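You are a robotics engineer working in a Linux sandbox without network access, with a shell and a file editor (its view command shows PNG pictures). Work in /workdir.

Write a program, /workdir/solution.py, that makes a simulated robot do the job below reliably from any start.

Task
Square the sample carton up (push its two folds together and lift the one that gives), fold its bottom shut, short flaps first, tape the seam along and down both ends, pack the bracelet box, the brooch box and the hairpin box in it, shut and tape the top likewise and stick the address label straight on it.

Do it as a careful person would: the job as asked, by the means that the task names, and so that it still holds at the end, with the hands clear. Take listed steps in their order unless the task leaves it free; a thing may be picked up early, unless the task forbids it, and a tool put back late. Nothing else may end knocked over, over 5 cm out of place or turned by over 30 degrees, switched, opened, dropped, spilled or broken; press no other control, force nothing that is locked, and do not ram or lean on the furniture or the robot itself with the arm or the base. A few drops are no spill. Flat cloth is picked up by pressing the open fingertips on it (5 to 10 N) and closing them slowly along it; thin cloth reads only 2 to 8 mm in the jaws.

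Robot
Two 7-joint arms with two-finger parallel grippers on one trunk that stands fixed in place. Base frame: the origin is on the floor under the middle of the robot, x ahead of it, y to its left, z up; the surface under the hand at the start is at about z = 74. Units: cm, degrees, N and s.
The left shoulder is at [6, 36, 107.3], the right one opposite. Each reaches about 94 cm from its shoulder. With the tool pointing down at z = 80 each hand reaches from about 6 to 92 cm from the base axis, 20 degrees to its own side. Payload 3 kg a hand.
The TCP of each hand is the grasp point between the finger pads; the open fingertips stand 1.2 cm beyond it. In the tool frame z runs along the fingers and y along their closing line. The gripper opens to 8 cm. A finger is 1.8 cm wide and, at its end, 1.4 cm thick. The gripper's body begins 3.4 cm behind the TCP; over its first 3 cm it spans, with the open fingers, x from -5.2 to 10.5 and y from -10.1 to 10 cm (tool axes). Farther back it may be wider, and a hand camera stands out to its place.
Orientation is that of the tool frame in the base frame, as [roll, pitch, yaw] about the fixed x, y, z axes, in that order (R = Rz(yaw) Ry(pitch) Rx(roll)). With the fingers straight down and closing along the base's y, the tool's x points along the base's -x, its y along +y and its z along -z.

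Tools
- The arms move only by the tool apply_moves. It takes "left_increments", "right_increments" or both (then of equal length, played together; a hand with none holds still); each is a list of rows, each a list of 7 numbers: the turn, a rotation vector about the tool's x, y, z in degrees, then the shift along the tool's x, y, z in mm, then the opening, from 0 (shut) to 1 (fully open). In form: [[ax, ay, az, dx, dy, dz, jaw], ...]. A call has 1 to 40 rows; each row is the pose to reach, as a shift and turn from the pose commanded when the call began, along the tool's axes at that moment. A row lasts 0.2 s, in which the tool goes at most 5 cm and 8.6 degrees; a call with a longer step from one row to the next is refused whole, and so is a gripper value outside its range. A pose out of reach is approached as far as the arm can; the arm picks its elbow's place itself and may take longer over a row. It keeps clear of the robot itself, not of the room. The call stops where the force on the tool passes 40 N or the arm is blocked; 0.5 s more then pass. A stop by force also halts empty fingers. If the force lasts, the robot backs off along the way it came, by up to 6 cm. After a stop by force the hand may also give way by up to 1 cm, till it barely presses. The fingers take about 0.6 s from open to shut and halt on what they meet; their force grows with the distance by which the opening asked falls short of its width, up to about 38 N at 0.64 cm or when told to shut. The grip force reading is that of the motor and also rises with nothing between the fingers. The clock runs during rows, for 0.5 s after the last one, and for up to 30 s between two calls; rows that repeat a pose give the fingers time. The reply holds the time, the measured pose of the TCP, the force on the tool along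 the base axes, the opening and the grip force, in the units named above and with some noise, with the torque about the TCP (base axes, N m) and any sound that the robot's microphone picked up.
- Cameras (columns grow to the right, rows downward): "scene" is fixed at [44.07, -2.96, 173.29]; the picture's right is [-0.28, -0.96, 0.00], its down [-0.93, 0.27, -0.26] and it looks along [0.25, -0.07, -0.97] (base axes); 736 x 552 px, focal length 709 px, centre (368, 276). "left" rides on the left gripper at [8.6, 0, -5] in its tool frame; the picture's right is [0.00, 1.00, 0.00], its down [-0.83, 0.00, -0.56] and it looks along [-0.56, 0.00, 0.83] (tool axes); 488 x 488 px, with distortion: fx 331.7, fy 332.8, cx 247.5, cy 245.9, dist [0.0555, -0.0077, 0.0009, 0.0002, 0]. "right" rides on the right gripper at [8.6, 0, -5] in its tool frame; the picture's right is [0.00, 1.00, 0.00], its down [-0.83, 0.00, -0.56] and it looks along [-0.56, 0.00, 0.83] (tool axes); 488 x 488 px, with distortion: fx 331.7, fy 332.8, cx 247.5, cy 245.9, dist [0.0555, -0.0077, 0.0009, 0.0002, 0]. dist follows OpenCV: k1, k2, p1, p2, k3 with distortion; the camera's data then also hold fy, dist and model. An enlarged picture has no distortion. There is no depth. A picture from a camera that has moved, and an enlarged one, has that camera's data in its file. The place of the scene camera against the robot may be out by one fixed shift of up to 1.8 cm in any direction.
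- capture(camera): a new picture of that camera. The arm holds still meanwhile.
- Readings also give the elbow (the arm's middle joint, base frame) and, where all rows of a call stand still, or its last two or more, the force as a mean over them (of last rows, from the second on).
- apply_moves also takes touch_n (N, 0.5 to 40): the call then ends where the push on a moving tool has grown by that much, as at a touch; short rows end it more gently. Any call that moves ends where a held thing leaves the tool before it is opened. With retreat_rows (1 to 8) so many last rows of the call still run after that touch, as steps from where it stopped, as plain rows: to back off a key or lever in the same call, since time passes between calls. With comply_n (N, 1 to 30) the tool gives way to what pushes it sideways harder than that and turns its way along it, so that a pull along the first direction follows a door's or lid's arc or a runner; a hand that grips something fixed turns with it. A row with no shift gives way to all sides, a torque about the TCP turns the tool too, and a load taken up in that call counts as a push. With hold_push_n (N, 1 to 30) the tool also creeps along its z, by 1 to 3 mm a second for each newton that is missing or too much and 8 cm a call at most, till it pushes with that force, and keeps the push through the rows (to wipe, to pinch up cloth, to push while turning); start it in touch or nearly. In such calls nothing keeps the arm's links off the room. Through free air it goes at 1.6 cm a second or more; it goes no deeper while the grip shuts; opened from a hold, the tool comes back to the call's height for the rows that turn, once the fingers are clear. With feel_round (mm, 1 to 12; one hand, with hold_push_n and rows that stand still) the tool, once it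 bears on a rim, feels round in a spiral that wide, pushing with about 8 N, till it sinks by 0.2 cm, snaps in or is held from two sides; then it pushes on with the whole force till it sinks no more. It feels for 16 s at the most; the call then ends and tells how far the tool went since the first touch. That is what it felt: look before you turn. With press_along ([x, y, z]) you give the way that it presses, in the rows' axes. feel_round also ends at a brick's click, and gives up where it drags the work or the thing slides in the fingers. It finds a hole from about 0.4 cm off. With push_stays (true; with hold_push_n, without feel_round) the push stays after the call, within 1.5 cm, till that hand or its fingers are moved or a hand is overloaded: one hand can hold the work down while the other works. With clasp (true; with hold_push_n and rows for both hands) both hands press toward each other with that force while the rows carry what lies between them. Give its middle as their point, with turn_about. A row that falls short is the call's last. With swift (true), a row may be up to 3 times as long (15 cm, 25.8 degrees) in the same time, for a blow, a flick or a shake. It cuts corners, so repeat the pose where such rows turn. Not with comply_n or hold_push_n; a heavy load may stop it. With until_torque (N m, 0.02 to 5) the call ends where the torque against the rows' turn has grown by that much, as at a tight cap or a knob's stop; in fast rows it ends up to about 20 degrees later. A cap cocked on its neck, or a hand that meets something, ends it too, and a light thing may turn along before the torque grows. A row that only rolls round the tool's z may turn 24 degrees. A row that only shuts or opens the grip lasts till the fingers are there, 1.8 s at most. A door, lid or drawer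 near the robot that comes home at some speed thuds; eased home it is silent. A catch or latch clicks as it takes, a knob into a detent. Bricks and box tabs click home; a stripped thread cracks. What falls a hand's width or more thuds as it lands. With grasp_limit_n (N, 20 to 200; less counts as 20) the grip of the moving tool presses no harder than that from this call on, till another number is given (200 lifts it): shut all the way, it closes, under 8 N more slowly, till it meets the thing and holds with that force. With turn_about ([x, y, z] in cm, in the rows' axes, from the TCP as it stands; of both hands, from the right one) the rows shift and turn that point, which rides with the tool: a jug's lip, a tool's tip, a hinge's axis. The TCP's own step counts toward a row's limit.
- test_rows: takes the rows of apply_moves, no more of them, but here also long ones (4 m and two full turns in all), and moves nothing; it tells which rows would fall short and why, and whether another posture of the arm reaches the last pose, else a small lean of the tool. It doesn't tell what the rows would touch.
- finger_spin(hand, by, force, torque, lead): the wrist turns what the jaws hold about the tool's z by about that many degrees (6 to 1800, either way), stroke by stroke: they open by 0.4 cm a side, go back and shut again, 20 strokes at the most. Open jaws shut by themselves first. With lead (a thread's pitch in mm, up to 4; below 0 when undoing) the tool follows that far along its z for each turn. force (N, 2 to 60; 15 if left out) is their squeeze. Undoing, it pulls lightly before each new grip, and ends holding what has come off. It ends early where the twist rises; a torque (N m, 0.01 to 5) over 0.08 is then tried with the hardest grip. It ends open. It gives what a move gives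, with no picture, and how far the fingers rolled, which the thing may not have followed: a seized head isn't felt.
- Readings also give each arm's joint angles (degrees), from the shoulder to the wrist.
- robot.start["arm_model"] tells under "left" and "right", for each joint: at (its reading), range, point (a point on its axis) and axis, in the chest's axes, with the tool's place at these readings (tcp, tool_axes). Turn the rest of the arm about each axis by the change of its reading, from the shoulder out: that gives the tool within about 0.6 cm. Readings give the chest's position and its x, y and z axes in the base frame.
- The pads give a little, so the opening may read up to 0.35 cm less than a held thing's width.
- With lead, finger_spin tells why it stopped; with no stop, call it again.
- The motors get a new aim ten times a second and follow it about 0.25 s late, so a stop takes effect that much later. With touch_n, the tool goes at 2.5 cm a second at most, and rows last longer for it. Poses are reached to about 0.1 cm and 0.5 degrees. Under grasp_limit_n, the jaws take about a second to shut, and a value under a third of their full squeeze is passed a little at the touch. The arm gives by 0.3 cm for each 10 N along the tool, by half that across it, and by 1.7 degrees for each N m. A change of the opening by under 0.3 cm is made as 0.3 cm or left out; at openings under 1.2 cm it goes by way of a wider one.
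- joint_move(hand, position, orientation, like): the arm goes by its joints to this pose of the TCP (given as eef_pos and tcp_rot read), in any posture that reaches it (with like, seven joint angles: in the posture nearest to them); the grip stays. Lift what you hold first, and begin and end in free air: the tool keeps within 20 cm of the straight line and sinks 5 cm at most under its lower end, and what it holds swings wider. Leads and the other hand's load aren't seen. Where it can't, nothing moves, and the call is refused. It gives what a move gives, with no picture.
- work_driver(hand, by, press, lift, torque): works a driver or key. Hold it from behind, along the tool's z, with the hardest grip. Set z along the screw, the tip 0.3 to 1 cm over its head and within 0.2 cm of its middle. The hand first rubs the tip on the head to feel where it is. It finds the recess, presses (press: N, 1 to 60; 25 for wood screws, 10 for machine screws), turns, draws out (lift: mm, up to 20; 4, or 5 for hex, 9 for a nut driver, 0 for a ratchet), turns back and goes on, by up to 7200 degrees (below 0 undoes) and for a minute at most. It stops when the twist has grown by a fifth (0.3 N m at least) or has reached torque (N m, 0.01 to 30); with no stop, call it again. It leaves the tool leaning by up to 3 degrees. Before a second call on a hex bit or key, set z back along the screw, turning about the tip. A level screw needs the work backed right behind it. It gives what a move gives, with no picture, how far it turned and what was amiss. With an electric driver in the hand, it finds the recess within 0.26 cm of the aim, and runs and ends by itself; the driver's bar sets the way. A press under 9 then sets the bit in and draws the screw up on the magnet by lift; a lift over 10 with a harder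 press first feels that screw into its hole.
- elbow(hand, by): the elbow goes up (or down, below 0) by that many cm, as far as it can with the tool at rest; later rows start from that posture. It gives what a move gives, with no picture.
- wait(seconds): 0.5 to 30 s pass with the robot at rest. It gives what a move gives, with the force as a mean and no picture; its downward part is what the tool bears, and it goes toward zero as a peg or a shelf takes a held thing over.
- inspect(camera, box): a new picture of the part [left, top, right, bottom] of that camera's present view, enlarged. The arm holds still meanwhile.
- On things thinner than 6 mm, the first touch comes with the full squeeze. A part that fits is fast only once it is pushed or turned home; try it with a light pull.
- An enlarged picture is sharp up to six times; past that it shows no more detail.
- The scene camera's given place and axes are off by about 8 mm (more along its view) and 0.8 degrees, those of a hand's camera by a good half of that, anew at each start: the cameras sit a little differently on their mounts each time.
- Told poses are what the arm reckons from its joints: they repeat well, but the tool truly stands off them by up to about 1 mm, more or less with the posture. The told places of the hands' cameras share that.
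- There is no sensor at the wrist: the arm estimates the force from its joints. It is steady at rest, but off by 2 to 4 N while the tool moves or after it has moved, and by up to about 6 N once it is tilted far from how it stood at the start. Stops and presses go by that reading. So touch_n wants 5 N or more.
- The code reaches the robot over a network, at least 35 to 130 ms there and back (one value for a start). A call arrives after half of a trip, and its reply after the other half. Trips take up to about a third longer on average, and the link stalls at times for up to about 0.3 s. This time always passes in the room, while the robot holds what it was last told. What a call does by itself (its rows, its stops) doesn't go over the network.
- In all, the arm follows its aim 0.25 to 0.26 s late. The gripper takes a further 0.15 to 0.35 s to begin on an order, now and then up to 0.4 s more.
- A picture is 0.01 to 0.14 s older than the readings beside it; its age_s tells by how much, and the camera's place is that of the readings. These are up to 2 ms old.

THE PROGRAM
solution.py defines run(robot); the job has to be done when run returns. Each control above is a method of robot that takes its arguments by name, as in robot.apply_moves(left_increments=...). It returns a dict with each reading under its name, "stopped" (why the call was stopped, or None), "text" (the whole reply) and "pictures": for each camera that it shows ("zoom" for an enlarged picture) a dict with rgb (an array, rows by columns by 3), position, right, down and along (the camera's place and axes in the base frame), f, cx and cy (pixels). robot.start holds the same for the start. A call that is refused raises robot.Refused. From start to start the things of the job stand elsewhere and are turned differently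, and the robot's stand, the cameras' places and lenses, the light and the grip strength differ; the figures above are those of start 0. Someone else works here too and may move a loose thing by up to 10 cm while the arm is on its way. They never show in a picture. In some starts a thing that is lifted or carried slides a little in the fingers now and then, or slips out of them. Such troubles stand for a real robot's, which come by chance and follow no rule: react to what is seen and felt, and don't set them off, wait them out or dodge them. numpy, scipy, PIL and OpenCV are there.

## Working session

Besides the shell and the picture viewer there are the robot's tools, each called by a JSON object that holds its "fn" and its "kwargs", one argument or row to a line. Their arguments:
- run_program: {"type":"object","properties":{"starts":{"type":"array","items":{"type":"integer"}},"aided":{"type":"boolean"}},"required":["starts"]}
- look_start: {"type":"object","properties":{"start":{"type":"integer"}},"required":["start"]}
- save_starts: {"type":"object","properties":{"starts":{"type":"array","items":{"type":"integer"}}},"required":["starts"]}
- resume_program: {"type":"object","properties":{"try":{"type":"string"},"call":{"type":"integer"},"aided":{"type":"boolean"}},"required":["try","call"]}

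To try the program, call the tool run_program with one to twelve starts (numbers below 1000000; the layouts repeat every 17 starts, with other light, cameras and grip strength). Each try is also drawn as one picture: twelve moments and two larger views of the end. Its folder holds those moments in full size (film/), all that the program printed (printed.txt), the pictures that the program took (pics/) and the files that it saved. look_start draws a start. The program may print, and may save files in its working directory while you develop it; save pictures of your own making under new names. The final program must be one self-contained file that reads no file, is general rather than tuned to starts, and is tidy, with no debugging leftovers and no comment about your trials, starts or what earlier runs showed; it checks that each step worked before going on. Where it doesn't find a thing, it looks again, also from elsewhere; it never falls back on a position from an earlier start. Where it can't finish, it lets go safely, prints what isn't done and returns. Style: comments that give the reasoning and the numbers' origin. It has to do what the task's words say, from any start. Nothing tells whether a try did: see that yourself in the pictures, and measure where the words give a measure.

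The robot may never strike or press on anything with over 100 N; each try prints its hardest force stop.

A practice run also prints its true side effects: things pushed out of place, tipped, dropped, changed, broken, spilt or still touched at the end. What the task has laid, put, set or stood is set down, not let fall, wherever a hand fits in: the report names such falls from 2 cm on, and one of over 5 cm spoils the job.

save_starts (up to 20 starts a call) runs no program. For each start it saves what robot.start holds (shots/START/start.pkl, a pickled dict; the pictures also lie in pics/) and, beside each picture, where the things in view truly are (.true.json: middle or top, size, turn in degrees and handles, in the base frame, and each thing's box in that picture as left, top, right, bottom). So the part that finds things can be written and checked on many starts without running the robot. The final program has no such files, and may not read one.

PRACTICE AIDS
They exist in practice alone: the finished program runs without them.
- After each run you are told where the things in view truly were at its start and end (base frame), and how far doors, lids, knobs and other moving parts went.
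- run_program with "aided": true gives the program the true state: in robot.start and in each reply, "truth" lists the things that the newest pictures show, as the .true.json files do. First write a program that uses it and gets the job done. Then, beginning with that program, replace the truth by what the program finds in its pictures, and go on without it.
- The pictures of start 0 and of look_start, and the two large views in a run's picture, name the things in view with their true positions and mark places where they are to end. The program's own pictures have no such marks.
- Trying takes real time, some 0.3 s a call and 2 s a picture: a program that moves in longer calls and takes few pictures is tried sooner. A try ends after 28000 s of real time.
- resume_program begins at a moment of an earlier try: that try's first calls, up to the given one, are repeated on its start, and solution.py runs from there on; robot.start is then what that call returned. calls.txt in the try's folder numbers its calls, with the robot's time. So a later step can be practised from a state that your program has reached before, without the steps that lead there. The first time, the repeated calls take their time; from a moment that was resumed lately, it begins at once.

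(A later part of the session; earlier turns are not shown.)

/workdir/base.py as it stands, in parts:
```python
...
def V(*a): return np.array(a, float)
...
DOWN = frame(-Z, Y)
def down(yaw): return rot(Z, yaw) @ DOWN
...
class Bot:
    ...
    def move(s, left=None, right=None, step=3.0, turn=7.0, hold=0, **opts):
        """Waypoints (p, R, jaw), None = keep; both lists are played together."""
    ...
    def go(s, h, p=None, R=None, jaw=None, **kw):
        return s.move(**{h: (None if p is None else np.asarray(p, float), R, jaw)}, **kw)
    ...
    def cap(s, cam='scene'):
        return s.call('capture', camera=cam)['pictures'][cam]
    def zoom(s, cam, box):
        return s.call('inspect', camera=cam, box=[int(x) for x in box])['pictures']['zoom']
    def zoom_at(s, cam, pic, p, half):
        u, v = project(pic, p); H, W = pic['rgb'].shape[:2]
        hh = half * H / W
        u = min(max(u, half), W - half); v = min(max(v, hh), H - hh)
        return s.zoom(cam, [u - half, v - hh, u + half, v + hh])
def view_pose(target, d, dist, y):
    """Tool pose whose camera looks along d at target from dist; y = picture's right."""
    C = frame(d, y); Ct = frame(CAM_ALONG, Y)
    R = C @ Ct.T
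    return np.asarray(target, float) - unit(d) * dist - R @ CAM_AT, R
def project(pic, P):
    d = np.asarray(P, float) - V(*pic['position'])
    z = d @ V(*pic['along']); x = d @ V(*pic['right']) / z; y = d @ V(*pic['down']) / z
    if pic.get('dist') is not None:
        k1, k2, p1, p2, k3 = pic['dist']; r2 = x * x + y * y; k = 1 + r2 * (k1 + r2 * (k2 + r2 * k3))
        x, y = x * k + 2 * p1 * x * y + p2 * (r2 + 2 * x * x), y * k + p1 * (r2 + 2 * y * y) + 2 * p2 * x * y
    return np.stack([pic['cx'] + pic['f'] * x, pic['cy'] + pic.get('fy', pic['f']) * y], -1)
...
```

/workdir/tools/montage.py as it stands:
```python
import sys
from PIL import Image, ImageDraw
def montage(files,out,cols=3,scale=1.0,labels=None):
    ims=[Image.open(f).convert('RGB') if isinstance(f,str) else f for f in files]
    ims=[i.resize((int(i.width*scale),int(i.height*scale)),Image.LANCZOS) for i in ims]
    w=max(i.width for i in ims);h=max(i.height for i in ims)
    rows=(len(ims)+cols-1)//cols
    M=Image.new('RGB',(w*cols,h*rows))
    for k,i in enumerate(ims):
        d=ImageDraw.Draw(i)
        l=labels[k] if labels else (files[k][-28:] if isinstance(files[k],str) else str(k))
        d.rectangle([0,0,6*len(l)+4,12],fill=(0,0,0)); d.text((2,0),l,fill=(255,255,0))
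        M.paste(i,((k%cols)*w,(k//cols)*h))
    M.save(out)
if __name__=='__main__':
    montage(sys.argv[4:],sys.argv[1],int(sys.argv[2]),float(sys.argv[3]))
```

{"fn": "run_program", "kwargs": {
  "starts": [4],
  "aided": true
}}

```text
start 4: the program ran to its end; ended at 26 s after 29 calls; force stops 0; side effects: sample gun is still touched; picture: runs/004_start4/film.png
truly, at the start (base frame, cm): sample carton middle [66.5, -14.0, 74.2], turned -93.0 degrees; bracelet box middle [68.0, 6.8, 75.6], turned 150.0 degrees; sample carton inside top [62.3, -13.8, 81.8], turned -93.0 degrees; brooch box middle [51.8, 11.8, 75.8], turned -61.0 degrees; hairpin box middle [51.0, 26.4, 75.5], turned 151.0 degrees; address label middle [78.5, 17.6, 81.5], turned -98.0 degrees; sample carton back bottom flap middle [57.1, -28.5, 75.1], turned to 0.0 degrees (shut 90.0, open 0.0); sample carton front bottom flap middle [57.9, -13.5, 74.2], turned to 0.0 degrees (shut 90.0, open 0.0); sample carton left bottom flap middle [58.5, -10.1, 74.8], turned to 0.0 degrees (shut 90.0, open 0.0); sample carton back wall middle [65.7, -29.0, 75.1], turned to 178.0 degrees (shut 90.0, open 0.0); sample carton left wall middle [66.7, -10.5, 74.8], turned to 2.0 degrees (shut 90.0, open 0.0); sample carton back top flap middle [74.3, -29.5, 75.1], turned to 0.0 degrees (shut 90.0, open 0.0); label feeder middle [81.0, 17.2, 77.7], turned -98.0 degrees; sample carton front top flap middle [75.2, -14.5, 74.2], turned to 0.0 degrees (shut 90.0, open 0.0); sample carton left top flap middle [75.0, -11.0, 74.8], turned to 0.0 degrees (shut 90.0, open 0.0); blue tape gun middle [68.7, -51.2, 76.9], turned 13.0 degrees
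truly, at the end (base frame, cm): sample carton middle [66.5, -14.0, 74.2], turned -93.0 degrees; bracelet box middle [68.0, 6.8, 75.6], turned 150.0 degrees; sample carton inside top [62.3, -13.8, 81.8], turned -93.0 degrees; brooch box middle [51.8, 11.8, 75.8], turned -61.0 degrees; hairpin box middle [51.0, 26.4, 75.5], turned 151.0 degrees; address label middle [78.5, 17.6, 81.5], turned -98.0 degrees; blue tape gun middle [51.0, -17.2, 89.3], turned 70.0 degrees; sample carton back bottom flap middle [57.1, -28.5, 75.1], turned to 0.0 degrees (shut 90.0, open 0.0); sample carton right bottom flap middle [57.3, -32.0, 74.4], turned to -0.0 degrees (shut 90.0, open 0.0); sample carton front bottom flap middle [57.9, -13.5, 74.2], turned to 0.0 degrees (shut 90.0, open 0.0); sample carton back wall middle [65.7, -29.0, 75.1], turned to 178.0 degrees (shut 90.0, open 0.0); sample carton left bottom flap middle [58.5, -10.1, 74.8], turned to 0.0 degrees (shut 90.0, open 0.0); sample carton left wall middle [66.7, -10.5, 74.8], turned to 2.0 degrees (shut 90.0, open 0.0); sample carton back top flap middle [74.3, -29.5, 75.1], turned to 0.0 degrees (shut 90.0, open 0.0); sample carton front top flap middle [75.2, -14.5, 74.2], turned to 0.0 degrees (shut 90.0, open 0.0); sample carton left top flap middle [75.0, -11.0, 74.8], turned to 0.0 degrees (shut 90.0, open 0.0)
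truly, parts that move: sample carton back bottom flap turns from 90 (shut) to 0 (open) degrees: 0 at the start, 0 to 0 on the way, 0 at the end; sample carton front bottom flap turns from 90 (shut) to 0 (open) degrees: 0 at the start, 0 to 0 on the way, 0 at the end; sample carton left bottom flap turns from 90 (shut) to 0 (open) degrees: 0 at the start, 0 to 0 on the way, 0 at the end; sample carton back wall turns from 90 (shut) to 0 (open) degrees: 178 at the start, 178 to 178 on the way, 178 at the end; sample carton left wall turns from 90 (shut) to 0 (open) degrees: 2 at the start, 2 to 2 on the way, 2 at the end; sample carton back top flap turns from 90 (shut) to 0 (open) degrees: 0 at the start, 0 to 0 on the way, 0 at the end; sample carton front top flap turns from 90 (shut) to 0 (open) degrees: 0 at the start, 0 to 0 on the way, 0 at the end; sample carton left top flap turns from 90 (shut) to 0 (open) degrees: 0 at the start, 0 to 0 on the way, 0 at the end
#1 t2.4 L p[ 49.94  35.03 106.02] err[-0.06  0.03  0.02] a0.2 F[-0.3  0.3 -0.3] w8.01 g0.0 R p[ 44.94 -45.01 105.93] err[-0.06 -0.01 -0.07] a0.1 F[ 0.2  0.8 -1.1] w8.01 g0.0 
#4 t4.7 R p[ 60.04 -54.97  91.87] err[ 0.04  0.03 -0.03] a0.1 F[-0.3  0.6 -2. ] w8.01 g0.1 
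#6 t6.3 R p[ 71.69 -51.22  91.91] err[-0.01 -0.02  0.01] a0.0 F[-1.   0.3 -0.9] w8.01 g0.0 
#9 t7.8 R p[ 80.67 -51.16  86.01] err[-0.03  0.04  0.11] a0.1 F[-1.1  1.   0.8] w8.01 g0.0 
#12 t10.1 R p[ 59.9  -54.98  91.82] err[-0.1   0.02 -0.08] a0.2 F[ 0.8 -0.2 -0.3] w8.01 g0.0 
#13 t11.8 R p[ 60.   -55.01  76.4 ] err[ 0.   -0.01  0.  ] a0.1 F[0.8 1.3 0.5] w8.01 g0.1 
#14 t13.2 R p[ 59.96 -54.98  76.37] err[-0.04  0.02 -0.03] a0.1 F[-0.5  1.2 -0.6] w2.21 g28.5 
{'name': 'blue tape gun', 'centre': [68.7, -51.2, 76.9], 'size': [30.7, 12.5, 5.8], 'yaw': 13.0, 'tilt': 0, 'foot_top_z': [74.0, 79.8], 'handles': [[60.0, -55.0, 76.9]]}
#16 t15.4 R p[ 59.93 -54.94  98.36] err[-0.07  0.06 -0.04] a0.6 F[-0.2  0.5 -5.4] w2.21 g27.9 
{'name': 'blue tape gun', 'centre': [67.0, -51.6, 92.6], 'size': [30.7, 12.5, 5.8], 'yaw': 13.0, 'tilt': 38, 'foot_top_z': [80.9, 104.3], 'handles': [[60.2, -54.9, 98.4]]}
#18 t18.2 R p[ 49.98 -24.97  94.94] err[-0.02  0.03 -0.06] a0.5 F[ 0.2 -0.5 -5.8] w2.21 g28.0 
{'name': 'blue tape gun', 'centre': [51.1, -17.2, 89.2], 'size': [30.7, 12.5, 5.8], 'yaw': 70.0, 'tilt': 37, 'foot_top_z': [77.6, 100.9], 'handles': [[50.1, -24.8, 94.9]]}
#21 t21.5 L p[ 49.54  -2.63 105.54] err[-0.06 -0.07  0.01] a0.3 F[-1.  -0.1  0.3] w8.01 g0.1 
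#24 t24.0 L p[51.96  8.56 98.61] err[-0.02 -0.03  0.02] a0.1 F[-0.8 -0.2  2.9] w8.01 g0.0 
#27 t25.7 L p[43.56  5.79 95.28] err[0.04 0.03 0.06] a0.3 F[-0.5  1.3  3.8] w8.01 g0.1
```

```bash
cd /workdir; ls runs/004_start4/pics/*.png | wc -l; python3 tools/montage.py view/m1.jpg 3 0.9 $(ls runs/004_start4/pics/*.png | grep -v -e 000_ -e 002_ | head -9);  python3 tools/montage.py view/m2.jpg 3 0.9 $(ls runs/004_start4/pics/*.png | tail -7 | grep zoom)
```

```text
20
```

View /workdir/view/m1.jpg

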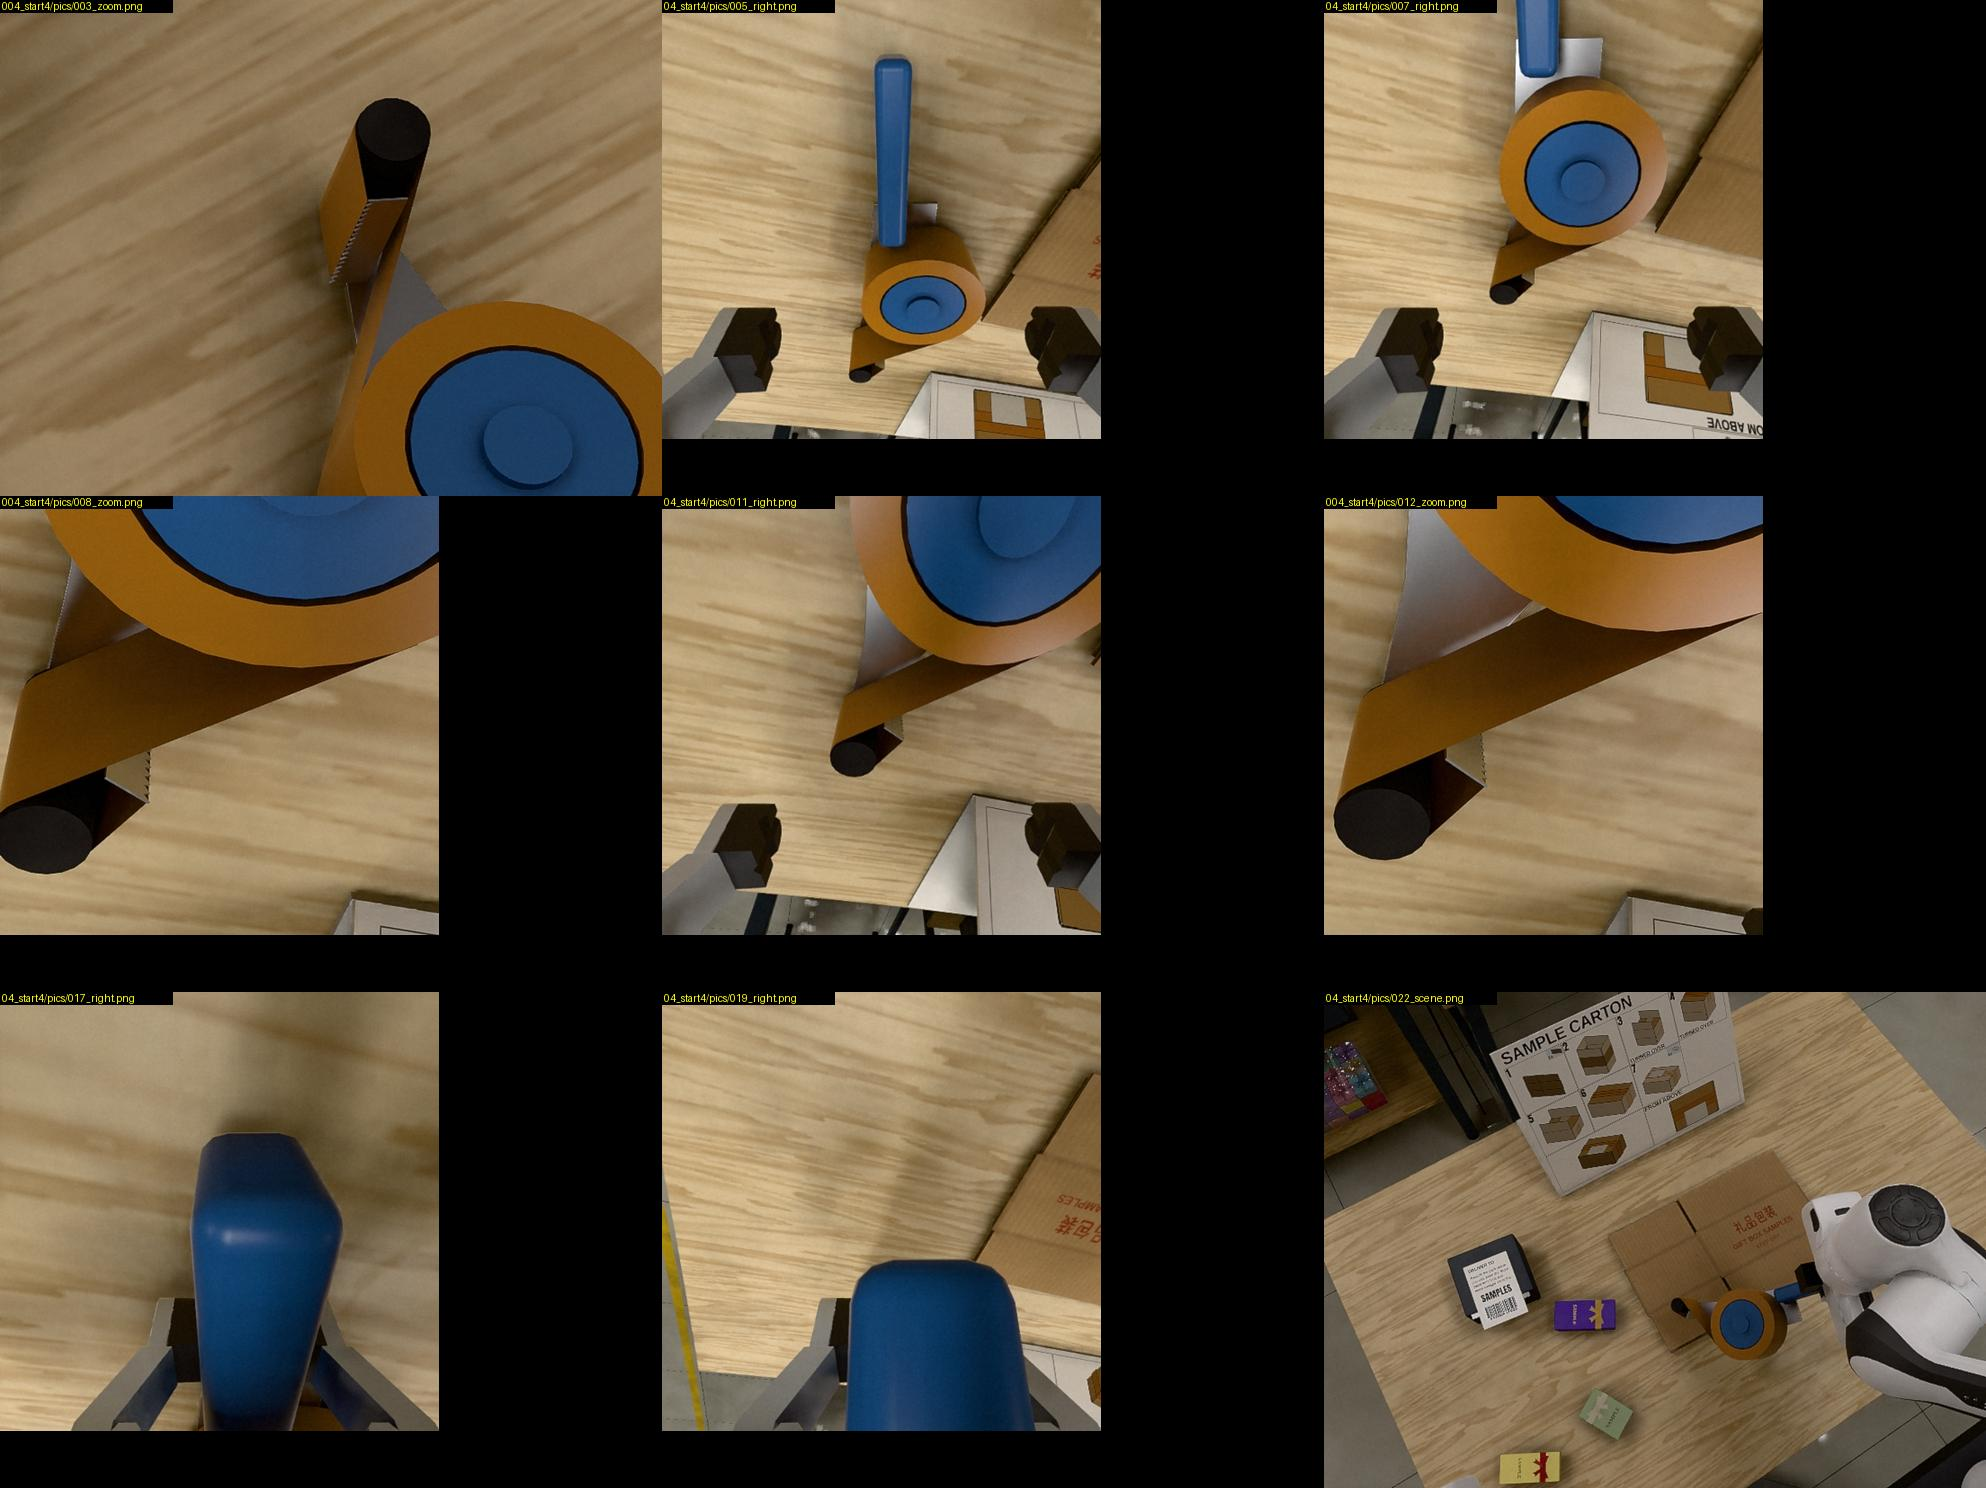

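View /workdir/view/m2.jpg

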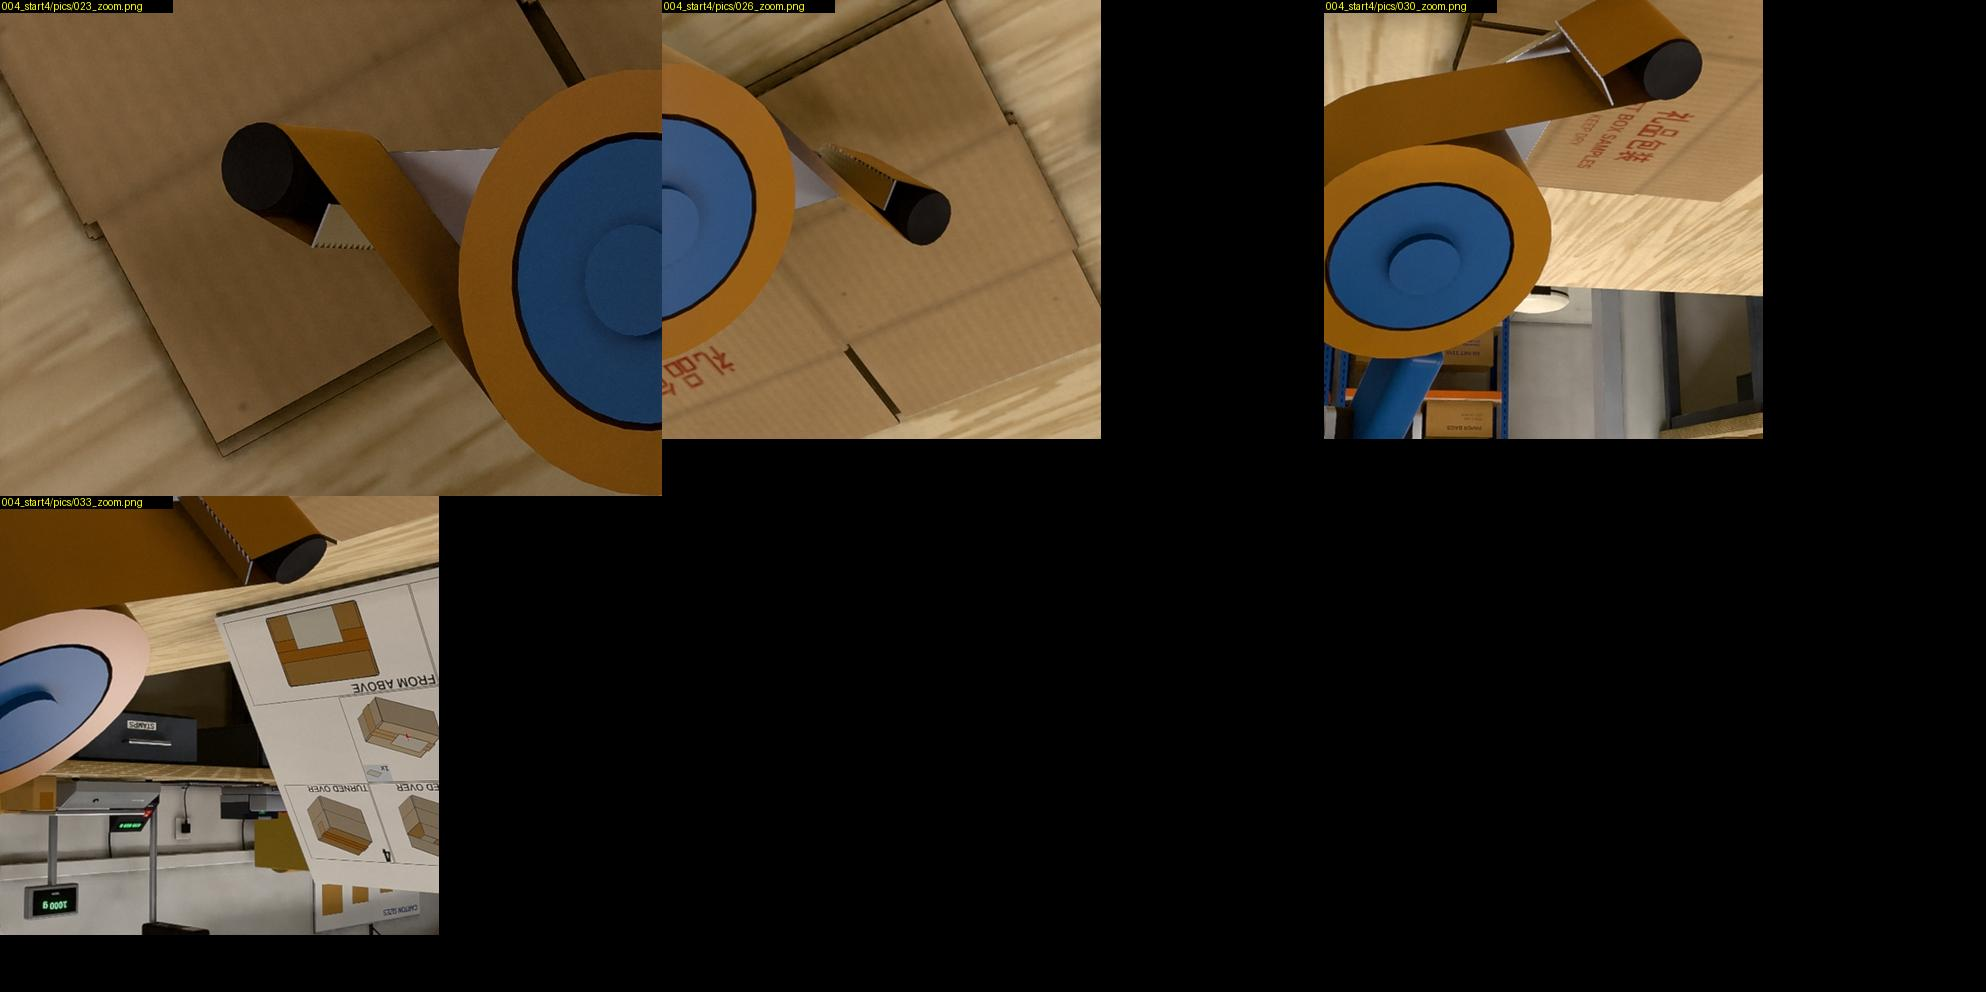

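```bash
cd /workdir
cat > solution.py <<'E'
import sys; sys.path.insert(0,'/workdir')
from base import *
def run(robot):
    b = Bot(robot)
    p=V(50,15,100)
    b.move(left=(p,DOWN), right=(V(45,-35,106),DOWN))
    b.go('right', *view_pose(p+V(0,0,8), Y, 42, -X)); b.cap('right'); b.zoom('right',[124,124,364,364])
    b.go('left', p, down(90));  b.cap('right'); b.zoom('right',[124,124,364,364])
    b.go('left', p, down(-90));  b.cap('right'); b.zoom('right',[124,124,364,364])
    b.go('left', p+V(0,-15,8), down(0));  pic=b.cap('right'); b.zoom_at('right',pic,p+V(0,-15,9),70)
    b.go('left', p+V(0,-15,8), down(-90),0.3);  pic=b.cap('right'); b.zoom_at('right',pic,p+V(0,-15,9),70)
E
```

```text
(no output)
```

{"fn": "run_program", "kwargs": {
  "starts": [4]
}}

```text
start 4: the program ran to its end; ended at 21 s after 16 calls; force stops 0; side effects: none; picture: runs/005_start4/film.png
truly, at the start (base frame, cm): sample carton middle [66.5, -14.0, 74.2], turned -93.0 degrees; bracelet box middle [68.0, 6.8, 75.6], turned 150.0 degrees; sample carton inside top [62.3, -13.8, 81.8], turned -93.0 degrees; brooch box middle [51.8, 11.8, 75.8], turned -61.0 degrees; hairpin box middle [51.0, 26.4, 75.5], turned 151.0 degrees; address label middle [78.5, 17.6, 81.5], turned -98.0 degrees; sample carton back bottom flap middle [57.1, -28.5, 75.1], turned to 0.0 degrees (shut 90.0, open 0.0); sample carton front bottom flap middle [57.9, -13.5, 74.2], turned to 0.0 degrees (shut 90.0, open 0.0); sample carton left bottom flap middle [58.5, -10.1, 74.8], turned to 0.0 degrees (shut 90.0, open 0.0); sample carton back wall middle [65.7, -29.0, 75.1], turned to 178.0 degrees (shut 90.0, open 0.0); sample carton left wall middle [66.7, -10.5, 74.8], turned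 to 2.0 degrees (shut 90.0, open 0.0); sample carton back top flap middle [74.3, -29.5, 75.1], turned to 0.0 degrees (shut 90.0, open 0.0); label feeder middle [81.0, 17.2, 77.7], turned -98.0 degrees; sample carton front top flap middle [75.2, -14.5, 74.2], turned to 0.0 degrees (shut 90.0, open 0.0); sample carton left top flap middle [75.0, -11.0, 74.8], turned to 0.0 degrees (shut 90.0, open 0.0); blue tape gun middle [68.7, -51.2, 76.9], turned 13.0 degrees
truly, at the end (base frame, cm): sample carton middle [66.5, -14.0, 74.2], turned -93.0 degrees; bracelet box middle [68.0, 6.8, 75.6], turned 150.0 degrees; brooch box middle [51.8, 11.8, 75.8], turned -61.0 degrees; hairpin box middle [51.0, 26.4, 75.5], turned 151.0 degrees; address label middle [78.5, 17.6, 81.5], turned -98.0 degrees; sample carton left bottom flap middle [58.5, -10.1, 74.8], turned to 0.0 degrees (shut 90.0, open 0.0); sample carton front bottom flap middle [57.9, -13.5, 74.2], turned to 0.0 degrees (shut 90.0, open 0.0); sample carton left wall middle [66.7, -10.5, 74.8], turned to 2.0 degrees (shut 90.0, open 0.0); sample carton back bottom flap middle [57.1, -28.5, 75.1], turned to 0.0 degrees (shut 90.0, open 0.0); sample carton back wall middle [65.7, -29.0, 75.1], turned to 178.0 degrees (shut 90.0, open 0.0); sample carton left top flap middle [75.0, -11.0, 74.8], turned to 0.0 degrees (shut 90.0, open 0.0); sample carton front top flap middle [75.2, -14.5, 74.2], turned to 0.0 degrees (shut 90.0, open 0.0)
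truly, parts that move: sample carton back bottom flap turns from 90 (shut) to 0 (open) degrees: 0 at the start, 0 to 0 on the way, 0 at the end; sample carton front bottom flap turns from 90 (shut) to 0 (open) degrees: 0 at the start, 0 to 0 on the way, 0 at the end; sample carton left bottom flap turns from 90 (shut) to 0 (open) degrees: 0 at the start, 0 to 0 on the way, 0 at the end; sample carton back wall turns from 90 (shut) to 0 (open) degrees: 178 at the start, 178 to 178 on the way, 178 at the end; sample carton left wall turns from 90 (shut) to 0 (open) degrees: 2 at the start, 2 to 2 on the way, 2 at the end; sample carton back top flap turns from 90 (shut) to 0 (open) degrees: 0 at the start, 0 to 0 on the way, 0 at the end; sample carton front top flap turns from 90 (shut) to 0 (open) degrees: 0 at the start, 0 to 0 on the way, 0 at the end; sample carton left top flap turns from 90 (shut) to 0 (open) degrees: 0 at the start, 0 to 0 on the way, 0 at the end
#1 t1.8 L p[ 50.02  15.06 100.03] err[0.02 0.06 0.03] a0.1 F[1.  0.5 0.5] w8.01 g0.0 R p[ 44.99 -35.04 105.94] err[-0.01 -0.04 -0.06] a0.1 F[ 0.2  1.9 -1. ] w8.01 g0.0 
#2 t5.3 R p[ 49.98 -18.02 112.34] err[-0.02  0.03  0.01] a0.3 F[ 2.2 -0.8 -1.7] w8.01 g0.1 
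#5 t8.6 L p[ 50.02  15.02 100.  ] err[0.02 0.02 0.  ] a0.4 F[ 0.8 -1.3  1.4] w8.01 g0.0 
#8 t14.6 L p[50.03 14.96 99.99] err[ 0.03 -0.04 -0.01] a0.1 F[-0.5  0.4  0.3] w8.01 g0.0 
#11 t17.8 L p[ 50.04  -0.05 107.96] err[ 0.04 -0.05 -0.04] a0.4 F[1.1 1.4 1.1] w8.01 g0.0 
#14 t21.1 L p[ 50.06   0.03 108.05] err[0.06 0.03 0.05] a0.2 F[1.6 0.9 1.9] w2.41 g0.0
```

```bash
cd /workdir; python3 tools/montage.py view/m1.jpg 4 1 $(ls runs/005_start4/pics/*.png | grep -v -e 000_ | grep zoom) runs/005_start4/pics/003_right.png runs/005_start4/pics/00[67]_right.png
```

```text
Traceback (most recent call last):
  File "/workdir/tools/montage.py", line 16, in <module>
    montage(sys.argv[4:],sys.argv[1],int(sys.argv[2]),float(sys.argv[3]))
    ~~~~~~~^^^^^^^^^^^^^^^^^^^^^^^^^^^^^^^^^^^^^^^^^^^^^^^^^^^^^^^^^^^^^^
  File "/workdir/tools/montage.py", line 4, in montage
    ims=[Image.open(f).convert('RGB') if isinstance(f,str) else f for f in files]
         ~~~~~~~~~~^^^
    fp = builtins.open(filename, "rb")
FileNotFoundError: [Errno 2] No such file or directory: 'runs/005_start4/pics/003_right.png'
```

View /workdir/view/m1.jpg

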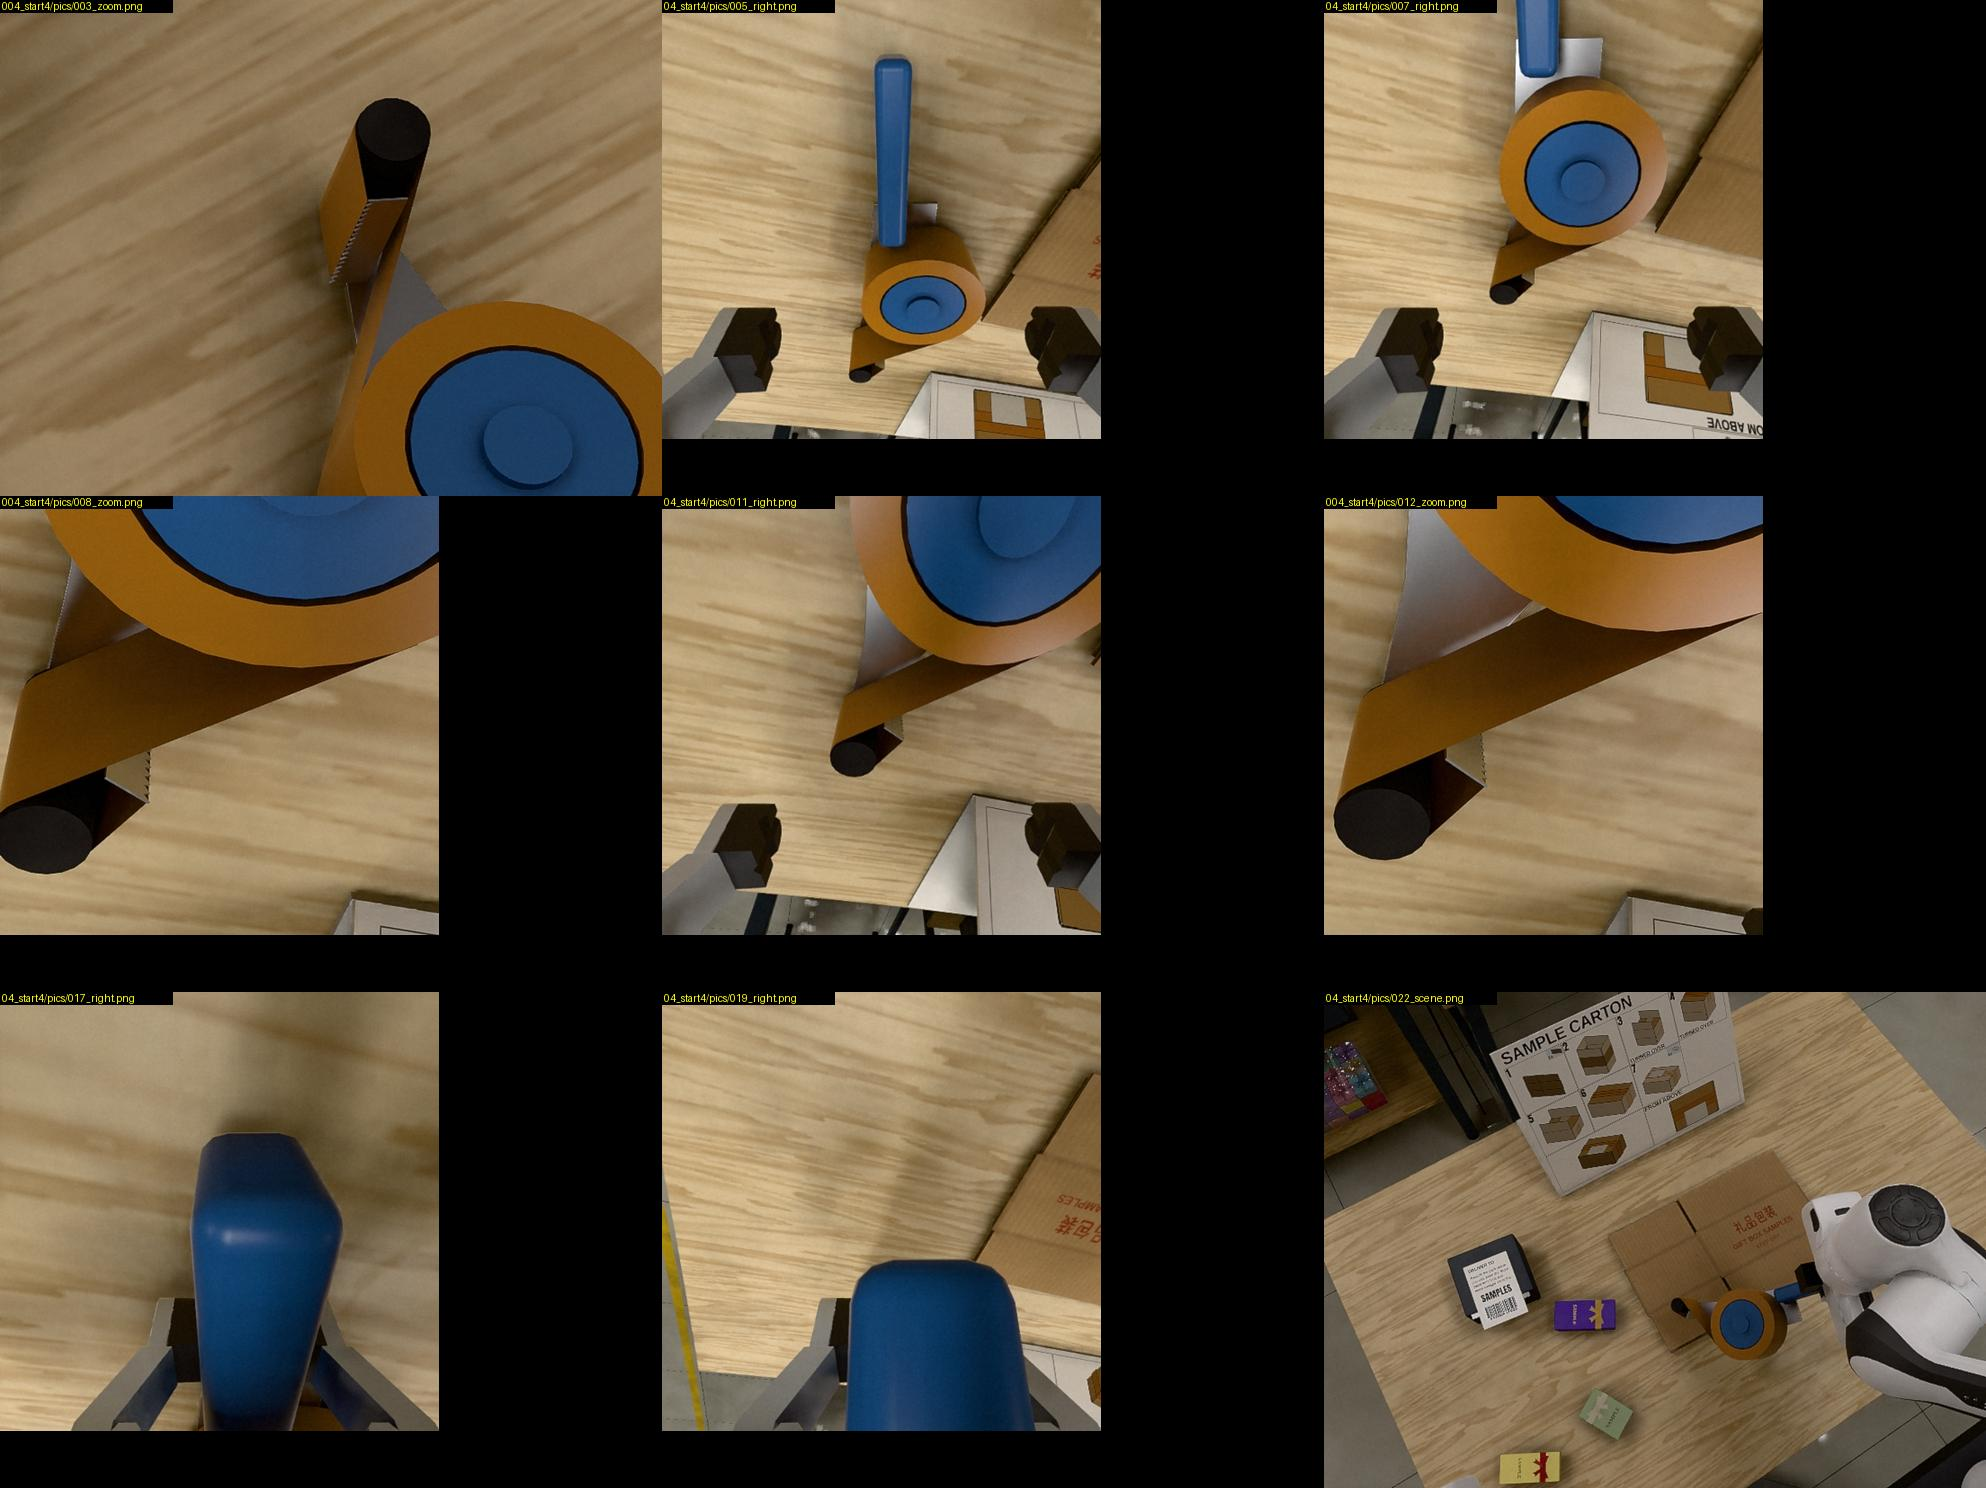

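```bash
cd /workdir; python3 tools/montage.py view/m1.jpg 3 1 $(ls runs/005_start4/pics/*.png | grep -v -e 000_ | grep zoom) $(ls runs/005_start4/pics/*right.png | sed -n 2p); ls runs/005_start4/pics/
```

```text
000_left.json
000_left.png
000_right.json
000_right.png
000_scene.json
000_scene.png
004_right.json
004_right.png
005_zoom.json
005_zoom.png
007_right.json
007_right.png
008_zoom.json
008_zoom.png
011_right.json
011_right.png
012_zoom.json
012_zoom.png
014_right.json
014_right.png
015_zoom.json
015_zoom.png
018_right.json
018_right.png
019_zoom.json
019_zoom.png
```

View /workdir/view/m1.jpg

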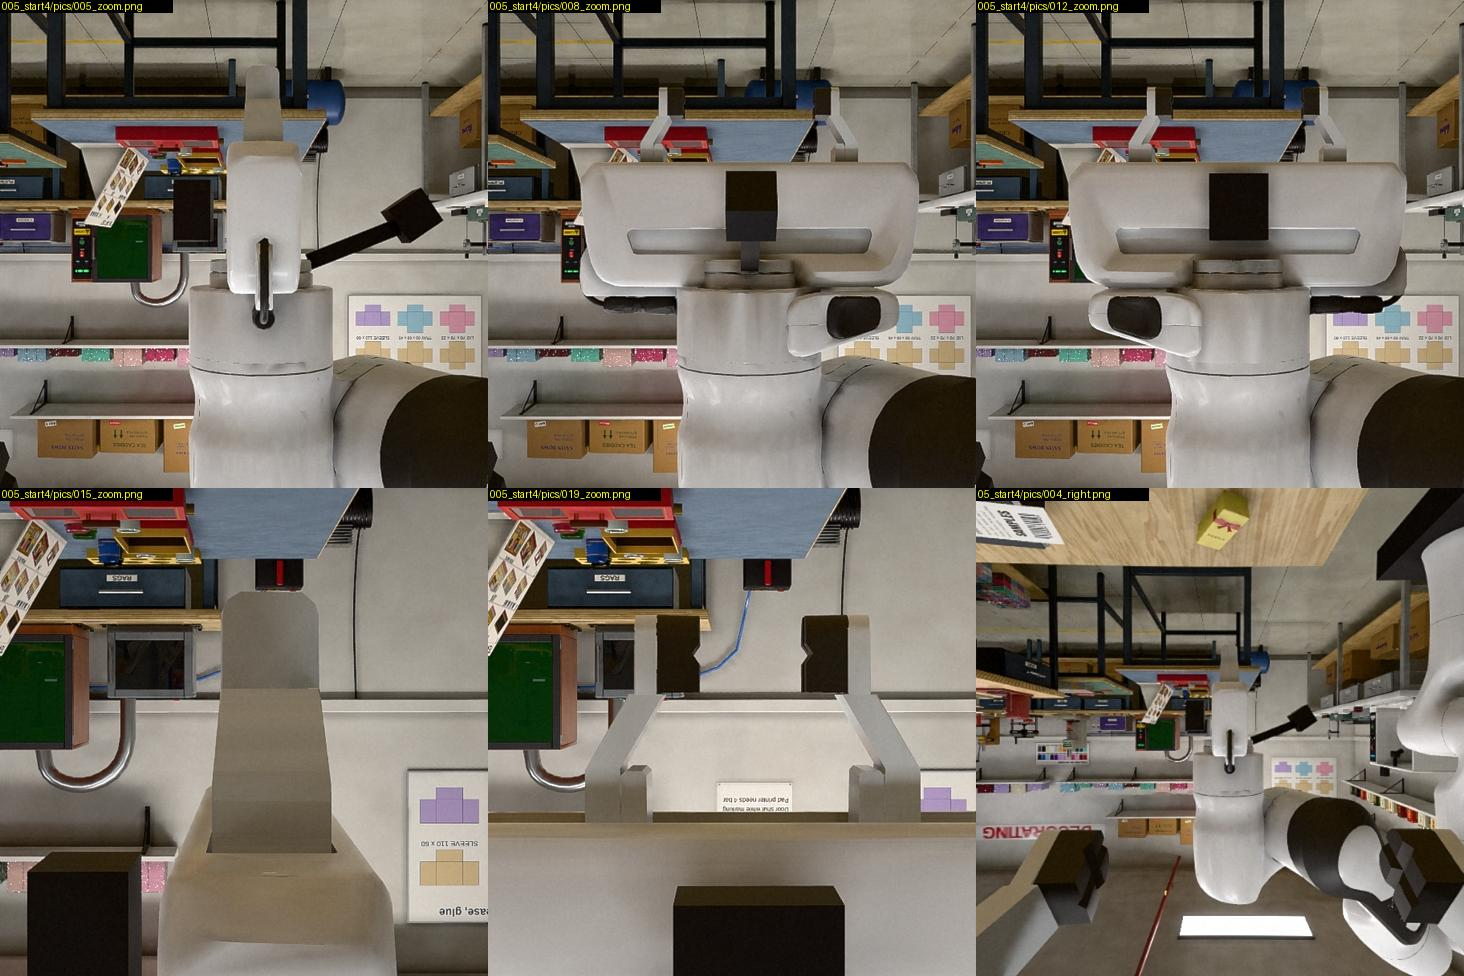

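```bash
cd /workdir
cat > tools/pics.py <<'E'
import json, sys, numpy as np, cv2
sys.path.insert(0,'/workdir')
from base import *
from PIL import Image
def load(png):
    p=json.load(open(png[:-4]+'.json')); p['rgb']=np.array(Image.open(png).convert('RGB')); return p
def rectify(pic,origin,ex,ey,w,h,res):
    """image with columns along ex, rows along ey; origin = top-left; res px per cm"""
    u,v=np.meshgrid(np.arange(int(w*res))/res,np.arange(int(h*res))/res)
    P=np.asarray(origin,float)+u[...,None]*ex+v[...,None]*ey
    uv=project(pic,P).astype(np.float32)
    return cv2.remap(pic['rgb'],uv[...,0],uv[...,1],cv2.INTER_LINEAR)
E
python3 - <<'E'
import sys; sys.path.insert(0,'tools')
from pics import *; from montage import montage
ims=[]
for s in range(17):
    p=load(f'shots/{s}/pics/000_scene.png')
    im=rectify(p,V(115,50,74),-Y,-X,130,100,3).copy()
    for x in range(20,120,20): cv2.line(im,(0,(115-x)*3),(390,(115-x)*3),(0,255,255),1); cv2.putText(im,str(x),(0,(115-x)*3),0,0.35,(255,0,0))
    for y in range(-80,60,20): cv2.line(im,((50-y)*3,0),((50-y)*3,300),(0,255,255),1); cv2.putText(im,str(y),((50-y)*3,298),0,0.35,(255,0,0))
    ims.append(Image.fromarray(im))
montage(ims,'view/m1.jpg',5,1)
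E
```

```text
(no output)
```

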